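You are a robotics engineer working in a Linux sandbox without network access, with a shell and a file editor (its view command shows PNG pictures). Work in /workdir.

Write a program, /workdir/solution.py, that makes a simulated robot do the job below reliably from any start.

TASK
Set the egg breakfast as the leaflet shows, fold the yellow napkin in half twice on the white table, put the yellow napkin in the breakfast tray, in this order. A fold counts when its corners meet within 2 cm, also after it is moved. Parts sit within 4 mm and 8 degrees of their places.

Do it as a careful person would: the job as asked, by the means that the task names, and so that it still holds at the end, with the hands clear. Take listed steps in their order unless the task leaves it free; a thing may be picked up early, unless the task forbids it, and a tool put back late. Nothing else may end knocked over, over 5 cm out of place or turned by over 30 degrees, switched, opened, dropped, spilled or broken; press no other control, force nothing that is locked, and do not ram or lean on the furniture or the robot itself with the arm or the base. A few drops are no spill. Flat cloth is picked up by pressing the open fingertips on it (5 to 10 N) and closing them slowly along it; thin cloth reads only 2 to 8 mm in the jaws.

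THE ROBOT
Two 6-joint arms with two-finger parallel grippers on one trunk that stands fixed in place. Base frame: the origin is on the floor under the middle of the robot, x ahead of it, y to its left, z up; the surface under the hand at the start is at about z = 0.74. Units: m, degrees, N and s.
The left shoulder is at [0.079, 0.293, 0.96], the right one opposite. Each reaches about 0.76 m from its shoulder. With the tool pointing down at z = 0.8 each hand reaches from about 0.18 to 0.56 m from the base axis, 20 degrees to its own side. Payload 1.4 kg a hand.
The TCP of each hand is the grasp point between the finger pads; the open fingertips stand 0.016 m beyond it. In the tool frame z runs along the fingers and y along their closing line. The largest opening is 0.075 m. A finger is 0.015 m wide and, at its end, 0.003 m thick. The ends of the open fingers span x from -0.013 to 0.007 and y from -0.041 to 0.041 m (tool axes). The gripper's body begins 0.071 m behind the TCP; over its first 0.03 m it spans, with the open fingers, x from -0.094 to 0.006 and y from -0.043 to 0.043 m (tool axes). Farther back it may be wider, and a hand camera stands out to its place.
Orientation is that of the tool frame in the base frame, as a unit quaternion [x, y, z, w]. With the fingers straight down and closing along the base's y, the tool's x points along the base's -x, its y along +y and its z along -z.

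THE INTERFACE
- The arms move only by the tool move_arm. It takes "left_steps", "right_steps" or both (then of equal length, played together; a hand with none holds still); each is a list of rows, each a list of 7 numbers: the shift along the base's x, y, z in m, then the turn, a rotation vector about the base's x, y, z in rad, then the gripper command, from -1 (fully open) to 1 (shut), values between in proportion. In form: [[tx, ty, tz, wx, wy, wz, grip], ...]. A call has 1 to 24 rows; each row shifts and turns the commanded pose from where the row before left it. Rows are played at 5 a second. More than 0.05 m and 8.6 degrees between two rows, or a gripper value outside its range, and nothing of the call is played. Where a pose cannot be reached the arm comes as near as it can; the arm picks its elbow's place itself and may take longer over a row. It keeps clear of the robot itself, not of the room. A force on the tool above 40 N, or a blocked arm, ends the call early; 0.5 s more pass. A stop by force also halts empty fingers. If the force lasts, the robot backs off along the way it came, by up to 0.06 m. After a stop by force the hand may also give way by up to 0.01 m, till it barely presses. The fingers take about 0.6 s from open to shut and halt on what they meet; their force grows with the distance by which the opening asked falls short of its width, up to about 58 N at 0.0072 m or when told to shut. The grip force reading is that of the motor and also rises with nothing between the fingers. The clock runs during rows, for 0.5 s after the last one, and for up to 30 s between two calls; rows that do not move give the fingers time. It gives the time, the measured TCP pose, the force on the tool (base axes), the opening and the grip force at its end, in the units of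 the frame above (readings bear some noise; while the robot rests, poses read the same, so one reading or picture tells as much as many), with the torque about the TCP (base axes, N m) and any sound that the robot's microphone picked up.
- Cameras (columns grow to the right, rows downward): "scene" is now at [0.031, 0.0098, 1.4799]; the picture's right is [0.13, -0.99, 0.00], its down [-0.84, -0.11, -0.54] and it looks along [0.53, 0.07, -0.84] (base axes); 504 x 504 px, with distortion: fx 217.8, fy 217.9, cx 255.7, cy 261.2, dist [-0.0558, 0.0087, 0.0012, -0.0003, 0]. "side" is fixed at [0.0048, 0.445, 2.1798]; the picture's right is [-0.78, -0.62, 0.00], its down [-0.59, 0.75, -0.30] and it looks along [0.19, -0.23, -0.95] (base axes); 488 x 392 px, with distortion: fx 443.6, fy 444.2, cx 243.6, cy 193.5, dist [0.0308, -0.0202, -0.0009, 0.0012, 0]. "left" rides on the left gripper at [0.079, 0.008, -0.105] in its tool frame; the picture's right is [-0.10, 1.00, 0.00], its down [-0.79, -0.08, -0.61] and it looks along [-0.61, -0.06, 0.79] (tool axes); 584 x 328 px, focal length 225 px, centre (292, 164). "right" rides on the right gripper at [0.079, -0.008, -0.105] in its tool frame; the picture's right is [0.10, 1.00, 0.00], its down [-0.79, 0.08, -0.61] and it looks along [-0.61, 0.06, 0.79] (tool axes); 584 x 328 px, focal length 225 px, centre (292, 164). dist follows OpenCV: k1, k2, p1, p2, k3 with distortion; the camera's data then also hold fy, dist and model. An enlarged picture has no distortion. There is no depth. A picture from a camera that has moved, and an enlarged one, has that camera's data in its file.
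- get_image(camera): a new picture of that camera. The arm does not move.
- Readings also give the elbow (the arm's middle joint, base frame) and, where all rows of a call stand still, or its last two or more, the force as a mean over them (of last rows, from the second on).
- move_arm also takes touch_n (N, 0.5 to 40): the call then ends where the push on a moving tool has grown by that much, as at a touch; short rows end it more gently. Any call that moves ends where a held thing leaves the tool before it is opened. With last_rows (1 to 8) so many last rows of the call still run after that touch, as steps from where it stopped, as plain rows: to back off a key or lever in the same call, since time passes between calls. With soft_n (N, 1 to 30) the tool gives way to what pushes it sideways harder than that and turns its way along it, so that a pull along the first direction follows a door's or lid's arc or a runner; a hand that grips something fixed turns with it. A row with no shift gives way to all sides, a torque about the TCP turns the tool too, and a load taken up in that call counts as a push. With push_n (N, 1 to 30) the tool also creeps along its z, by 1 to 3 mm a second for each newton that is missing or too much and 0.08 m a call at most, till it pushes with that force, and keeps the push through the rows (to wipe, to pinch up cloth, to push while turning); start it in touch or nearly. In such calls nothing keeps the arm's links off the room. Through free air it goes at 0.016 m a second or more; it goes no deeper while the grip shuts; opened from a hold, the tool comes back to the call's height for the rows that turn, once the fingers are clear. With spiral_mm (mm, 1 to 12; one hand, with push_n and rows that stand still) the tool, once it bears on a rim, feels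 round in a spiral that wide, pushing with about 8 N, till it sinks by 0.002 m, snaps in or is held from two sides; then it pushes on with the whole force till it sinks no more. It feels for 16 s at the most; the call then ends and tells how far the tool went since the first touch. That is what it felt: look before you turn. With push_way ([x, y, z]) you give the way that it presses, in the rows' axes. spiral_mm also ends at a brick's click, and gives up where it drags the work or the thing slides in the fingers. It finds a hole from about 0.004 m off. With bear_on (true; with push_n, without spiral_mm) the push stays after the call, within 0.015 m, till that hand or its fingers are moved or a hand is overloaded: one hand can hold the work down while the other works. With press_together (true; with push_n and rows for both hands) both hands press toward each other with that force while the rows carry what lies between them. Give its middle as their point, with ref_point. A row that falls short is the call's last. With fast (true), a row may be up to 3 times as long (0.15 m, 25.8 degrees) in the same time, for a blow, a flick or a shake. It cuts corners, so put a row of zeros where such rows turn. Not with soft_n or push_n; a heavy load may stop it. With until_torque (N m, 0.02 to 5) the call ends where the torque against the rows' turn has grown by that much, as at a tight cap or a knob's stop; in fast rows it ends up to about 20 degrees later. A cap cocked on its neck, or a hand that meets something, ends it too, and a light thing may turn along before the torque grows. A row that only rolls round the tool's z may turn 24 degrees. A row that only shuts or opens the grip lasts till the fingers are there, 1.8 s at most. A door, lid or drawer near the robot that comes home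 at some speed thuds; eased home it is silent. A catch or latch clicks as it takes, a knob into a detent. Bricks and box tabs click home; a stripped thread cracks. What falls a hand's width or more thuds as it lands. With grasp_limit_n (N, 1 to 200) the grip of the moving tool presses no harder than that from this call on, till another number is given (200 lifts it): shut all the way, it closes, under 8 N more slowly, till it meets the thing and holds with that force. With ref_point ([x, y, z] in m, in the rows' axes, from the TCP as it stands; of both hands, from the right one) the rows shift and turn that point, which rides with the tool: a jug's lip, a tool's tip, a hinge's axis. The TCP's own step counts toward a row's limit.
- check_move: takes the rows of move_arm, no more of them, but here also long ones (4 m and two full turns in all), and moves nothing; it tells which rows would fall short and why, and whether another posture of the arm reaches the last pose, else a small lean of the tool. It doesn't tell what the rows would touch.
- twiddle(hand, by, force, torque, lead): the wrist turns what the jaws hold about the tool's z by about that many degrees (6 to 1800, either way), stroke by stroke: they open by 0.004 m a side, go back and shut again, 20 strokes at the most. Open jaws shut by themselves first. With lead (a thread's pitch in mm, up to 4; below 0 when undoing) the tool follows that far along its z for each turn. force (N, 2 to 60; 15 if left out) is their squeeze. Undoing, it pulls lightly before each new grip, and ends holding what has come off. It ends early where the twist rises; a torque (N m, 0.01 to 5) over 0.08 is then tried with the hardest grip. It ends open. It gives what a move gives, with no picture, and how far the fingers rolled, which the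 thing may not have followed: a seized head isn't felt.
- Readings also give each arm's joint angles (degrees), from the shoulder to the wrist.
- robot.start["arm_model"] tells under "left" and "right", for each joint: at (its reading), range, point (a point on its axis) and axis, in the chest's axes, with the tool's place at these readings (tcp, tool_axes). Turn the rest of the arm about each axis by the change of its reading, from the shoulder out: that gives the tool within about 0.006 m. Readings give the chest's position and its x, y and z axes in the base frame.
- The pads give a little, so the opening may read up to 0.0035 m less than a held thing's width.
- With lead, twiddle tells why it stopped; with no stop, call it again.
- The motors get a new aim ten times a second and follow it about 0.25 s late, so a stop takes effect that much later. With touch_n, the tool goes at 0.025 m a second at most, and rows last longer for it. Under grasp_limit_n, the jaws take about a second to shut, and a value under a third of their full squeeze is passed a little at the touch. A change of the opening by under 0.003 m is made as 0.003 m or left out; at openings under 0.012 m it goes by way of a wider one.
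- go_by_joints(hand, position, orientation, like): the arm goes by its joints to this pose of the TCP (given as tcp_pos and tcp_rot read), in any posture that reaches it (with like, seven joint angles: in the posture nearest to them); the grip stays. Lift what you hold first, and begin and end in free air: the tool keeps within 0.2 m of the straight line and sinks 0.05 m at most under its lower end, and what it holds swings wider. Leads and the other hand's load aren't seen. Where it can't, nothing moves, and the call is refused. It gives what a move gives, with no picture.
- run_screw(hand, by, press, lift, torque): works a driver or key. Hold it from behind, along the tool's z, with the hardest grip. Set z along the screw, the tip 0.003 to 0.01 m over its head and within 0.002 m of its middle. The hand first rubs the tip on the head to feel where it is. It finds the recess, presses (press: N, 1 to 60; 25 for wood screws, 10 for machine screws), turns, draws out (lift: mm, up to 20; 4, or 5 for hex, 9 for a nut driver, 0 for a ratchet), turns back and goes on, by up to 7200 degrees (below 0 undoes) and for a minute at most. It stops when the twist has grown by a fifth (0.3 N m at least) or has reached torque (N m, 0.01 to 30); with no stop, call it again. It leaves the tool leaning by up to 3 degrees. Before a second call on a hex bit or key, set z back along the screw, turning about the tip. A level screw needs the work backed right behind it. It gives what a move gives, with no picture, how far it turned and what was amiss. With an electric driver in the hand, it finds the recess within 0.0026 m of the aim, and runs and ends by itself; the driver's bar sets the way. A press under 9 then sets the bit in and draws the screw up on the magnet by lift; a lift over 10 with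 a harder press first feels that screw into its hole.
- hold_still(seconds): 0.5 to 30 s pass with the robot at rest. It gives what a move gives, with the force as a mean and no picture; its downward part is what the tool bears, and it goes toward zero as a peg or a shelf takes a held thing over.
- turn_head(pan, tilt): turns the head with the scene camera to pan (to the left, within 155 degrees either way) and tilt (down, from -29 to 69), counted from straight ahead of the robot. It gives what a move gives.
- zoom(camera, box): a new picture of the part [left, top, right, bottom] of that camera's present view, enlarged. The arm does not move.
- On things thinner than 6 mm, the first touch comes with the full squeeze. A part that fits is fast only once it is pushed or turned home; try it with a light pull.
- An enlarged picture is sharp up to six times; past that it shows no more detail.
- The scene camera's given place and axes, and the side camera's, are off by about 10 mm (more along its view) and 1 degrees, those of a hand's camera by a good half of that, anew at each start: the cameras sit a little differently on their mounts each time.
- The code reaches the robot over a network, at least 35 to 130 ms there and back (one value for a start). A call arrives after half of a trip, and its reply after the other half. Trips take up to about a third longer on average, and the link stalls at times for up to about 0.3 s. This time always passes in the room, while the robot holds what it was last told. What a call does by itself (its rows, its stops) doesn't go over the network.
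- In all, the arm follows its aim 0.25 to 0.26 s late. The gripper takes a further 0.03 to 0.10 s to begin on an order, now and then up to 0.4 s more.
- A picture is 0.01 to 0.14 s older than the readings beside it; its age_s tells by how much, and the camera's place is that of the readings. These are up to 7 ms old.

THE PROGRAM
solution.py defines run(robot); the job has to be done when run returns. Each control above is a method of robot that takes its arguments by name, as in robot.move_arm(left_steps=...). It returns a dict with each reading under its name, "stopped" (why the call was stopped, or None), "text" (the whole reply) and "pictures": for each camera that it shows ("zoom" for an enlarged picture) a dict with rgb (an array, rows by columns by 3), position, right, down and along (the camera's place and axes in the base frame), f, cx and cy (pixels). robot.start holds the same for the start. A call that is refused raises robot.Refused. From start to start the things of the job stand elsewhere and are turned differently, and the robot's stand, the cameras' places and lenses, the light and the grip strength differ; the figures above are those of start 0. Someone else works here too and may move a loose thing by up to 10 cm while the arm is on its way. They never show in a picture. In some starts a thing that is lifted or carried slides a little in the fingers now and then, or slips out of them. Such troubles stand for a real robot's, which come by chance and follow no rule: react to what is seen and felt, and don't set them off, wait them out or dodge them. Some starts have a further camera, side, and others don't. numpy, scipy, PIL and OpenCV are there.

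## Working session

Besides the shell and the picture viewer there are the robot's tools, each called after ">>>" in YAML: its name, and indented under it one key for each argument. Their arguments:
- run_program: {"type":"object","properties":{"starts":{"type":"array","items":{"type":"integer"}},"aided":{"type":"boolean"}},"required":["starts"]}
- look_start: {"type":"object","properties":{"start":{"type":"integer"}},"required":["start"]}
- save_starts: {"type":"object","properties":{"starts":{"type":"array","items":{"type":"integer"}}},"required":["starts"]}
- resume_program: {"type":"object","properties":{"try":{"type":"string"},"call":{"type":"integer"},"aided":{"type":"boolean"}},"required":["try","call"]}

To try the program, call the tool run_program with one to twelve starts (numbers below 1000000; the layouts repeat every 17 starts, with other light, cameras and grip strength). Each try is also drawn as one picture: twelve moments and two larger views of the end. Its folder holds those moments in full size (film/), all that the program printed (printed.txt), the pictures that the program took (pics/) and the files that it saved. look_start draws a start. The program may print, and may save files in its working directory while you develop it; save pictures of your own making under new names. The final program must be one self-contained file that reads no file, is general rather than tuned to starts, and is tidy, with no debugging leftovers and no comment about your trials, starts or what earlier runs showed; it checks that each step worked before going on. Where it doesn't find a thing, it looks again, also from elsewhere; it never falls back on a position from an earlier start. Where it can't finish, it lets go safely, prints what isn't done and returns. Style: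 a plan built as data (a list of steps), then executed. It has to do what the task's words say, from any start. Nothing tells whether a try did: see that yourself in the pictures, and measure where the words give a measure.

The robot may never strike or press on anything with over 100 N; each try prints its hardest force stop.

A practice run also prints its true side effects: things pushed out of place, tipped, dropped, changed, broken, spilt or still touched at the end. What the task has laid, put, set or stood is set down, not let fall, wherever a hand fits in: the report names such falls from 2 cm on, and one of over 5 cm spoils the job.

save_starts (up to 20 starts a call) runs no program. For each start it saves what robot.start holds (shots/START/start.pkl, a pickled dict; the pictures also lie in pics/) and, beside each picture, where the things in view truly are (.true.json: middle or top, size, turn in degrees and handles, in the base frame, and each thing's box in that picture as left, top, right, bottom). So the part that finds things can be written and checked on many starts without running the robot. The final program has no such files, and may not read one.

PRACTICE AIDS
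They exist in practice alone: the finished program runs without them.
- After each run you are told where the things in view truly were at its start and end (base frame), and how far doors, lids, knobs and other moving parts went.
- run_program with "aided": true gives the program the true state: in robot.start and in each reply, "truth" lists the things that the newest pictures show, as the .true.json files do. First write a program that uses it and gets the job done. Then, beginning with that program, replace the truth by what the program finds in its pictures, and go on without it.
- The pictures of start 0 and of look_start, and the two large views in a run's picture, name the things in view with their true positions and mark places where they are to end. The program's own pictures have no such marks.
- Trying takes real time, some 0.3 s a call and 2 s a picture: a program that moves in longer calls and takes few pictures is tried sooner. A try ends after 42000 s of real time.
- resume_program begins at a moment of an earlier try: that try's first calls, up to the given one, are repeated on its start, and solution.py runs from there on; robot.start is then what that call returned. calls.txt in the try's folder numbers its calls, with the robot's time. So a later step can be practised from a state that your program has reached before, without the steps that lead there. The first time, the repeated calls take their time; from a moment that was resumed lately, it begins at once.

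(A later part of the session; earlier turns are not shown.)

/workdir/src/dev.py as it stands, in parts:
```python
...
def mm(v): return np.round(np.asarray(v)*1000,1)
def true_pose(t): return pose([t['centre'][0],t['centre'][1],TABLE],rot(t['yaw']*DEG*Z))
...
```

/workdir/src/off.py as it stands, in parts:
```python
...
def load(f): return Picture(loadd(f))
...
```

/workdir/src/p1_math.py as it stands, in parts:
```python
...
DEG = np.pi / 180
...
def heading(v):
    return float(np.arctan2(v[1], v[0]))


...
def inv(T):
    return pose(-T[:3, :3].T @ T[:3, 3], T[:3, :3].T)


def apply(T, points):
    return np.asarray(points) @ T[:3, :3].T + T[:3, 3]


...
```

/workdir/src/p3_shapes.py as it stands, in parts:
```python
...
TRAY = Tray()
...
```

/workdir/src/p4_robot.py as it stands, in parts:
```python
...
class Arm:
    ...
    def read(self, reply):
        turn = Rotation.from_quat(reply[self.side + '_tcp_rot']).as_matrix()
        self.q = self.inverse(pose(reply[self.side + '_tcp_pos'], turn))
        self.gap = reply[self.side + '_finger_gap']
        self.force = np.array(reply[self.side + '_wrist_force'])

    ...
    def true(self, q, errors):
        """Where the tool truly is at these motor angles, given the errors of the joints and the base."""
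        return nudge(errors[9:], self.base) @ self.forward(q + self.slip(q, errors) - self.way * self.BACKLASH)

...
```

```bash
cd /workdir; cat runs/020_start3/log.txt | cut -c1-260; cat tmp/z.py tmp/h.py tmp/lg.sh
```

```text
[0 t=0 r=0] variant 0.105 0.085 0.2 0.115 0.028 40 30 0.045
[17 t=38 r=130] plan J0.4 turn 2 3 bulge 0 [ 239.2 -126.1    0. ] [537.2 320.9 740. ] [579.3 373.9 740. ]
[23 t=54 r=227] dragged [l h-11 p88 x[0, -2, -1] m16 g262 c87 a480 J0][l h7 p77 x[0, -11, 0] m19 g281 c87 a480 J1] z23.2 F13.4 g0.0 z24.5 F9.7 g0.0 touch 8.7 wanted [42. 53.] got [48.4 56.9]
[25 t=56 r=243]     brought [[729, 169, 0], [695, 492, -50], [338, 492, -7], [370, 137, 0]]  0.746
[28 t=64 r=279] scooped m22 g66 [('z48.5 F-2.5 g60.5', [0, 0, -1], '[l h-48 p27 x[0, 0, 0] m25 g67 c85 a480 J0]')]
[29 t=67 r=297] taken [l h-48 p27 x[0, 0, 0] m25 g67 c85 a480 J0] z24.8 F2.2 g1.6 tip-corner [ 22.4 -24.8  24.6]
[31 t=72 r=345] raised m19 g67 [('z227.3 F-1.7 g1.6', [-1, -2, -1], '[l h-52 p57 x[0, 0, 0] m19 g230 c262 a480 J0]')]
[32 t=72 r=347]     raised [[724, 175, 0], [670, 530, 6], [450, 387, 236], [366, 140, 0]]  0.976
[40 t=88 r=493]     before entry [[724, 175, 0], [663, 528, 0], [450, 386, 237], [366, 140, 2]]  0.977
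[41 t=90 r=508] entered m9 g43 [('z52.6 F2.5 g60.1', [0, 0, 0], '[r h36 p40 x[0, 1, -2] m8 g24 c26 a134 J0]')]
[43 t=93 r=531] traced m11 g76 [('z50.5 F-2.8 g60.1', [-2, 1, -2], '[r h36 p40 x[0, 1, -2] m8 g24 c26 a134 J0]')]
[45 t=93 r=535]     traced [[726, 177, 0], [660, 529, -1], [451, 386, 237], [394, 133, 3]]  0.977
[48 t=98 r=585] trace grip [r h36 p40 x[0, 1, -2] m8 g24 c26 a134 J0]cam1 z50.6 F10.9 g59.7 dz 14.3 z32.9 F1.7 g1.6 corner-tip [  2.7 -27.8 -11.5] now [-10.3 -20.8   0.5]
[49 t=98 r=587] holds [(27.1, 14.2), (18.1, 11.8)]
[50 t=105 r=666] hung m7 g72 [('z391.9 F-1.6 g1.6', [-1, 0, 0], '[l h-30 p40 x[18, -32, 0] m7 g244 c270 a215 J4]'), ('z396.3 F-7.7 g1.6', [2, 1, -3], '[r h64 p58 x[-5, 5, -12] m7 g234 c270 a214 J0]')]
[51 t=105 r=669]     hung [[378, 117, 40], [409, 470, 58], [366, 435, 399], [353, 103, 387]]  1.139
[52 t=112 r=744] laid half m7 g230 [('z196.7 F-1.4 g1.6', [-1, -2, 0], '[l h-51 p47 x[11, -20, 0] m8 g315 c211 a251 J2]'), ('z204.1 F-2.6 g1.6', [2, 2, 2], '[r h61 p61 x[-7, 1, -1] m7 g316 c143 a257 J0]')]
[53 t=112 r=748]     laid half [[365, 108, 0], [431, 461, 0], [563, 415, 199], [541, 79, 192]]  0.939
[56 t=118 r=803] came back m7 g89 [('z52.0 F1.1 g1.6', [0, 0, 0], '[l h-57 p28 x[0, 0, 0] m25 g120 c60 a231 J0]'), ('z59.3 F1.3 g1.6', [0, 0, -1], '[r h26 p42 x[0, 0, 0] m7 g89 c51 a206 J0]')]
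[57 t=118 r=806]     came back [[367, 107, 0], [431, 461, 0], [428, 436, 52], [389, 89, 51]] 03:[-22, 18, -51] 12:[3, 25, -52] 0.792
[59 t=118 r=810] by [array([ 3., 25.]), array([-22.,  18.])]
[60 t=121 r=841] placed m7 g60 [('z24.3 F3.1 g1.6', [-1, -1, -1], '[l h-57 p27 x[0, 0, 0] m24 g129 c58 a186 J0]'), ('z36.0 F2.5 g1.6', [1, 4, 2], '[r h24 p40 x[0, 0, -2] m7 g60 c27 a189 J0]')]
[61 t=121 r=843]     placed [[366, 111, 0], [434, 464, 0], [429, 458, 23], [369, 111, 28]] 03:[-3, 0, -28] 12:[5, 6, -23] 0.768
[65 t=126 r=887] let go m7 g34 [('z92.4 F-3.3 g15.6', [1, -1, 0], '[l h-57 p27 x[0, 0, 0] m10 g129 c129 a188 J0]'), ('z95.5 F-3.5 g15.6', [-1, -1, -5], '[r h25 p39 x[0, 0, -2] m7 g44 c88 a151 J0]')]
[68 t=134 r=915]     FOLD 1 [[365, 110, 0], [434, 463, 0], [413, 447, 12], [361, 106, 5]] 03:[4, 4, -5] 12:[21, 16, -12] 0.758
[68 t=134 r=915] plan J6.1 turn -45 -43 bulge -0.08 [ 79.1 250.1   0. ] [442.1 358.1 740. ] [594.9 361.4 740. ]
[74 t=150 r=1017] dragged [l h0 p90 x[0, 0, 0] m41 g171 c87 a480 J0][l h11 p74 x[-1, -16, 0] m18 g291 c85 a480 J1] z22.7 F9.3 g0.0 z24.7 F9.7 g0.0 touch 9.2 wanted [152.8   3.3] got [162.4   2.1]
import sys,glob,cv2,numpy as np
# z.py run scale cols starts... : all scene zooms after the first
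run,scale,cols=sys.argv[1],float(sys.argv[2]),int(sys.argv[3]); ims=[]
for s in sys.argv[4:]:
    s,_,sel=s.partition(':')
    F=sorted(glob.glob(f'runs/{run}_start{s}/pics/*zoom.png'))[1:]
    if sel: F=eval(f'F[{sel}]') if ':' in sel else [F[int(k)] for k in sel.split(',')]
    for f in F:
        im=cv2.resize(cv2.imread(f),None,fx=scale,fy=scale,interpolation=cv2.INTER_AREA); cv2.putText(im,s+'/'+f.split('/')[-1][:3],(2,12),0,.45,(0,0,255),1); ims.append(im)
h=max(i.shape[0] for i in ims); w=max(i.shape[1] for i in ims); M=np.zeros((-(-len(ims)//cols)*h,cols*w,3),np.uint8)
for k,i in enumerate(ims): M[k//cols*h:k//cols*h+i.shape[0],k%cols*w:k%cols*w+i.shape[1]]=i
cv2.imwrite('tmp/m.png',M)
# python3 tmp/h.py RUN kind cols scale start:a:b ...   (kind right/left/zoom; a:b slice among those)
import sys,cv2,glob,numpy as np
exec(open('src/off.py').read())
run,kind,cols,k=sys.argv[1],sys.argv[2],int(sys.argv[3]),float(sys.argv[4]); ims=[]
for f in sys.argv[5:]:
    s,a,b=f.split(':'); fs=sorted(glob.glob(f'runs/{run}_start{s}/pics/*_{kind}.png'))[int(a):int(b) if b else None]
    for g in fs:
        im=cv2.imread(g)[...,::-1]
        if kind!='zoom': im=im[:,92:492]
        o=cv2.resize(np.ascontiguousarray(im),None,fx=k,fy=k,interpolation=cv2.INTER_AREA); cv2.putText(o,s+'/'+g.split('/')[-1][:3],(2,12),0,.45,(255,0,0),1); ims.append(o)
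grid(ims,cols)
#!/bin/bash
# lg.sh run starts...
r=$1; shift
for s in "$@"; do echo "== $s"; grep -v " lag \|joints allow" runs/${r}_start$s/log.txt | sed "s/  */ /g; s/'//g; s/ r=[0-9]*//" | grep -v "${V:-zzzz}" | cut -c1-${W:-200}; done
```

View /workdir/start0/pics/000_scene.png

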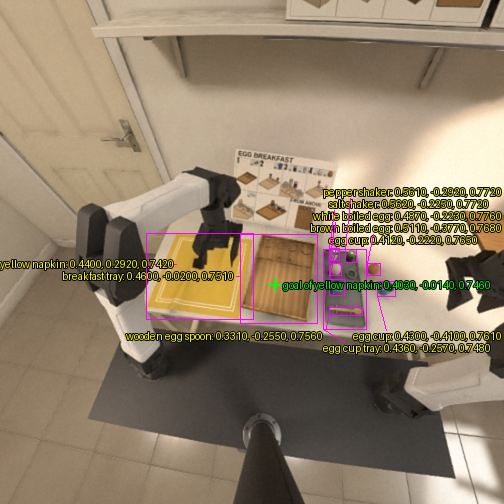

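```bash
cd /workdir; for f in runs/017_start*/log.txt runs/020_start*/log.txt; do echo -n "$f: "; grep -o "touch [-0-9.]*\|dz [-0-9.]*" $f | tr '\n' ' '; echo; done; cat lab/t3.py | head -60
```

```text
runs/017_start0/log.txt: touch 3.5 
runs/017_start10/log.txt: touch 0.5 
runs/017_start13/log.txt: touch 7.9 
runs/017_start14/log.txt: touch -4.1 
runs/017_start16/log.txt: touch 4.1 
runs/017_start2/log.txt: touch 0.8 
runs/017_start4/log.txt: touch 3.5 
runs/017_start6/log.txt: touch -0.9 
runs/017_start8/log.txt: touch 8.5 
runs/017_start9/log.txt: touch 2.0 
runs/020_start1/log.txt: touch 4.4 dz 18.5 
runs/020_start10/log.txt: touch 1.1 dz 4.5 
runs/020_start13/log.txt: touch 10.1 
runs/020_start14/log.txt: touch 0.0 dz 13.8 
runs/020_start16/log.txt: touch 4.6 dz 7.8 touch 4.2 
runs/020_start3/log.txt: touch 8.7 dz 14.3 touch 9.2 
runs/020_start4/log.txt: touch 6.1 
runs/020_start5/log.txt: touch 6.0 
runs/020_start6/log.txt: touch -1.4 dz 7.1 
runs/020_start7/log.txt: touch 7.7 
runs/020_start8/log.txt: touch 9.4 
runs/020_start9/log.txt: touch 3.8 dz 7.9 
from cl import *
import sys
def run(off,flip,young=3e6):
    c=Cloth(n=17,young=young,dt=.0012); c.wait(.05); x=c.x; K2=x[c.K[2]]; K3=x[c.K[3]].copy()
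    G=K2+[.023,-.023,0]; T=P(G); n=c.n; c.take('L',T,[c.K[2],c.K[2]-1,c.K[2]+n,c.K[2]+n-1])
    ax=np.array([1,1,0])/2**.5; goal=K3+off
    for s,h in ((.06,.3),(.4,.75),(1,1)):
        p=G+s*(goal-G); p[2]=h*goal[2]; c.move({'L':P(p,np.radians(flip*h)*ax)},.12)
    c.wait(.6); x=c.x.reshape(n,n,3); k=x[0,0]
    print(off,flip,'K3 moved',mm(k-K3),'K0',mm(x[-1,0]-c.P0[c.K[0]]),'K1',mm(x[-1,-1]-c.P0[c.K[1]]))
    for j in (1,2,3,4):
        t=x[0,j+1]-x[0,j-1]; d=x[1,j]-x[0,j]; nn=np.cross(d,t); nn/=np.linalg.norm(nn); d/=np.linalg.norm(d); t/=np.linalg.norm(t)
        print('   s',j*22,'P',mm(x[0,j]-k),'t',t.round(2),'d',d.round(2),'n',nn.round(2))
    print('   right edge',[mm(x[j,0]-k) for j in (1,2,3,5)])
    c.shot(str(off),size=300); return c.film
F=[]
for off,flip in (((.11,.2,.228),30),((.18,.16,.225),55),((.22,.11,.22),55),((.15,.11,.27),55),((.2,.03,.26),55)):
    F+=run(np.array(off),flip)
```

```bash
cd /workdir; cat > tmp/a.py <<'E'
exec(open('src/off.py').read()); exec(open('src/dev.py').read())
for i in range(17):
    tr=json.load(open(f'shots/{i}/pics/000_scene.true.json')); tr=tr if isinstance(tr,list) else tr['things']
    g=lambda n:[t for t in tr if t['name']==n]
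    top=g('white table')[0]['top']; K=np.array(g('yellow napkin')[0]['own_corners']); T=true_pose(g('breakfast tray')[0]); xe,yl=top[0]-.34,top[1]+.7
    e=np.linspace(0,1,50)[:,None]; P=apply(inv(T),K[0]+e*(K[3]-K[0])); d=(np.abs(P[:,:2])-TRAY.HALF).max(1)
    lf=g('leaflet')
    print(i,'xe,yl',mm([xe,yl]),'K2',mm(K[2,:2]-[0,yl]).round(),'K3',mm(K[3,:2]-[0,yl]).round(),'K1',mm(K[1,:2]-[0,yl]).round(),'head',round(heading(K[1]-K[2])/DEG),'tray gap',mm(d.min()),'yaw',round(heading(T[:,0])/DEG),'tray y',mm(T[1,3]-yl), 'leaf',lf and (mm(np.array(lf[0]['centre'][:2])-[0,yl]).round(),round(lf[0]['yaw'])))
E
python3 tmp/a.py
```

```text
0 xe,yl [256. 510.] K2 [259. -44.] K3 [ 259. -394.] K1 [619. -41.] head 0 tray gap -1.1 yaw -96 tray y -530.0 leaf []
1 xe,yl [256. 510.] K2 [264. -17.] K3 [ 263. -366.] K1 [624. -14.] head 0 tray gap 35.6 yaw -95 tray y -538.0 leaf []
2 xe,yl [306. 360.] K2 [336. -56.] K3 [ 333. -405.] K1 [696. -55.] head 0 tray gap -27.4 yaw -84 tray y -515.0 leaf []
3 xe,yl [306. 460.] K2 [298. -13.] K3 [ 309. -362.] K1 [657.   3.] head 3 tray gap 46.9 yaw -82 tray y -543.0 leaf []
4 xe,yl [206. 460.] K2 [210. -48.] K3 [ 249. -396.] K1 [567.  -4.] head 7 tray gap 1.9 yaw -92 tray y -523.0 leaf []
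5 xe,yl [256. 410.] K2 [273. -24.] K3 [ 252. -372.] K1 [632. -41.] head -3 tray gap 11.0 yaw -90 tray y -525.0 leaf []
6 xe,yl [256. 360.] K2 [250. -26.] K3 [ 274. -374.] K1 [608.   3.] head 5 tray gap 31.3 yaw -89 tray y -522.0 leaf []
7 xe,yl [256. 410.] K2 [292.  -2.] K3 [ 271. -350.] K1 [651. -19.] head -3 tray gap 21.2 yaw -85 tray y -529.0 leaf []
8 xe,yl [256. 510.] K2 [292. -19.] K3 [ 307. -368.] K1 [651.   1.] head 3 tray gap 40.1 yaw -93 tray y -538.0 leaf []
9 xe,yl [306. 410.] K2 [361.  -7.] K3 [ 336. -355.] K1 [720. -28.] head -3 tray gap 37.8 yaw -92 tray y -533.0 leaf []
10 xe,yl [306. 310.] K2 [343. -12.] K3 [ 342. -362.] K1 [703. -10.] head 0 tray gap 35.2 yaw -93 tray y -527.0 leaf []
11 xe,yl [206. 460.] K2 [203. -38.] K3 [ 223. -386.] K1 [562. -13.] head 4 tray gap 14.2 yaw -89 tray y -517.0 leaf []
12 xe,yl [256. 410.] K2 [249. -42.] K3 [ 273. -391.] K1 [607. -13.] head 5 tray gap 2.6 yaw -94 tray y -523.0 leaf []
13 xe,yl [206. 410.] K2 [240. -37.] K3 [ 240. -386.] K1 [601. -34.] head 0 tray gap 5.1 yaw 92 tray y -518.0 leaf (array([ 738., -421.]), -99)
14 xe,yl [256. 460.] K2 [290. -37.] K3 [ 290. -386.] K1 [651. -34.] head 0 tray gap 17.9 yaw 92 tray y -531.0 leaf []
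15 xe,yl [206. 410.] K2 [234.  -8.] K3 [ 221. -357.] K1 [593. -17.] head -1 tray gap 60.2 yaw -93 tray y -547.0 leaf []
16 xe,yl [256. 310.] K2 [321.   2.] K3 [ 267. -343.] K1 [678. -50.] head -8 tray gap 37.4 yaw -92 tray y -552.0 leaf []
```

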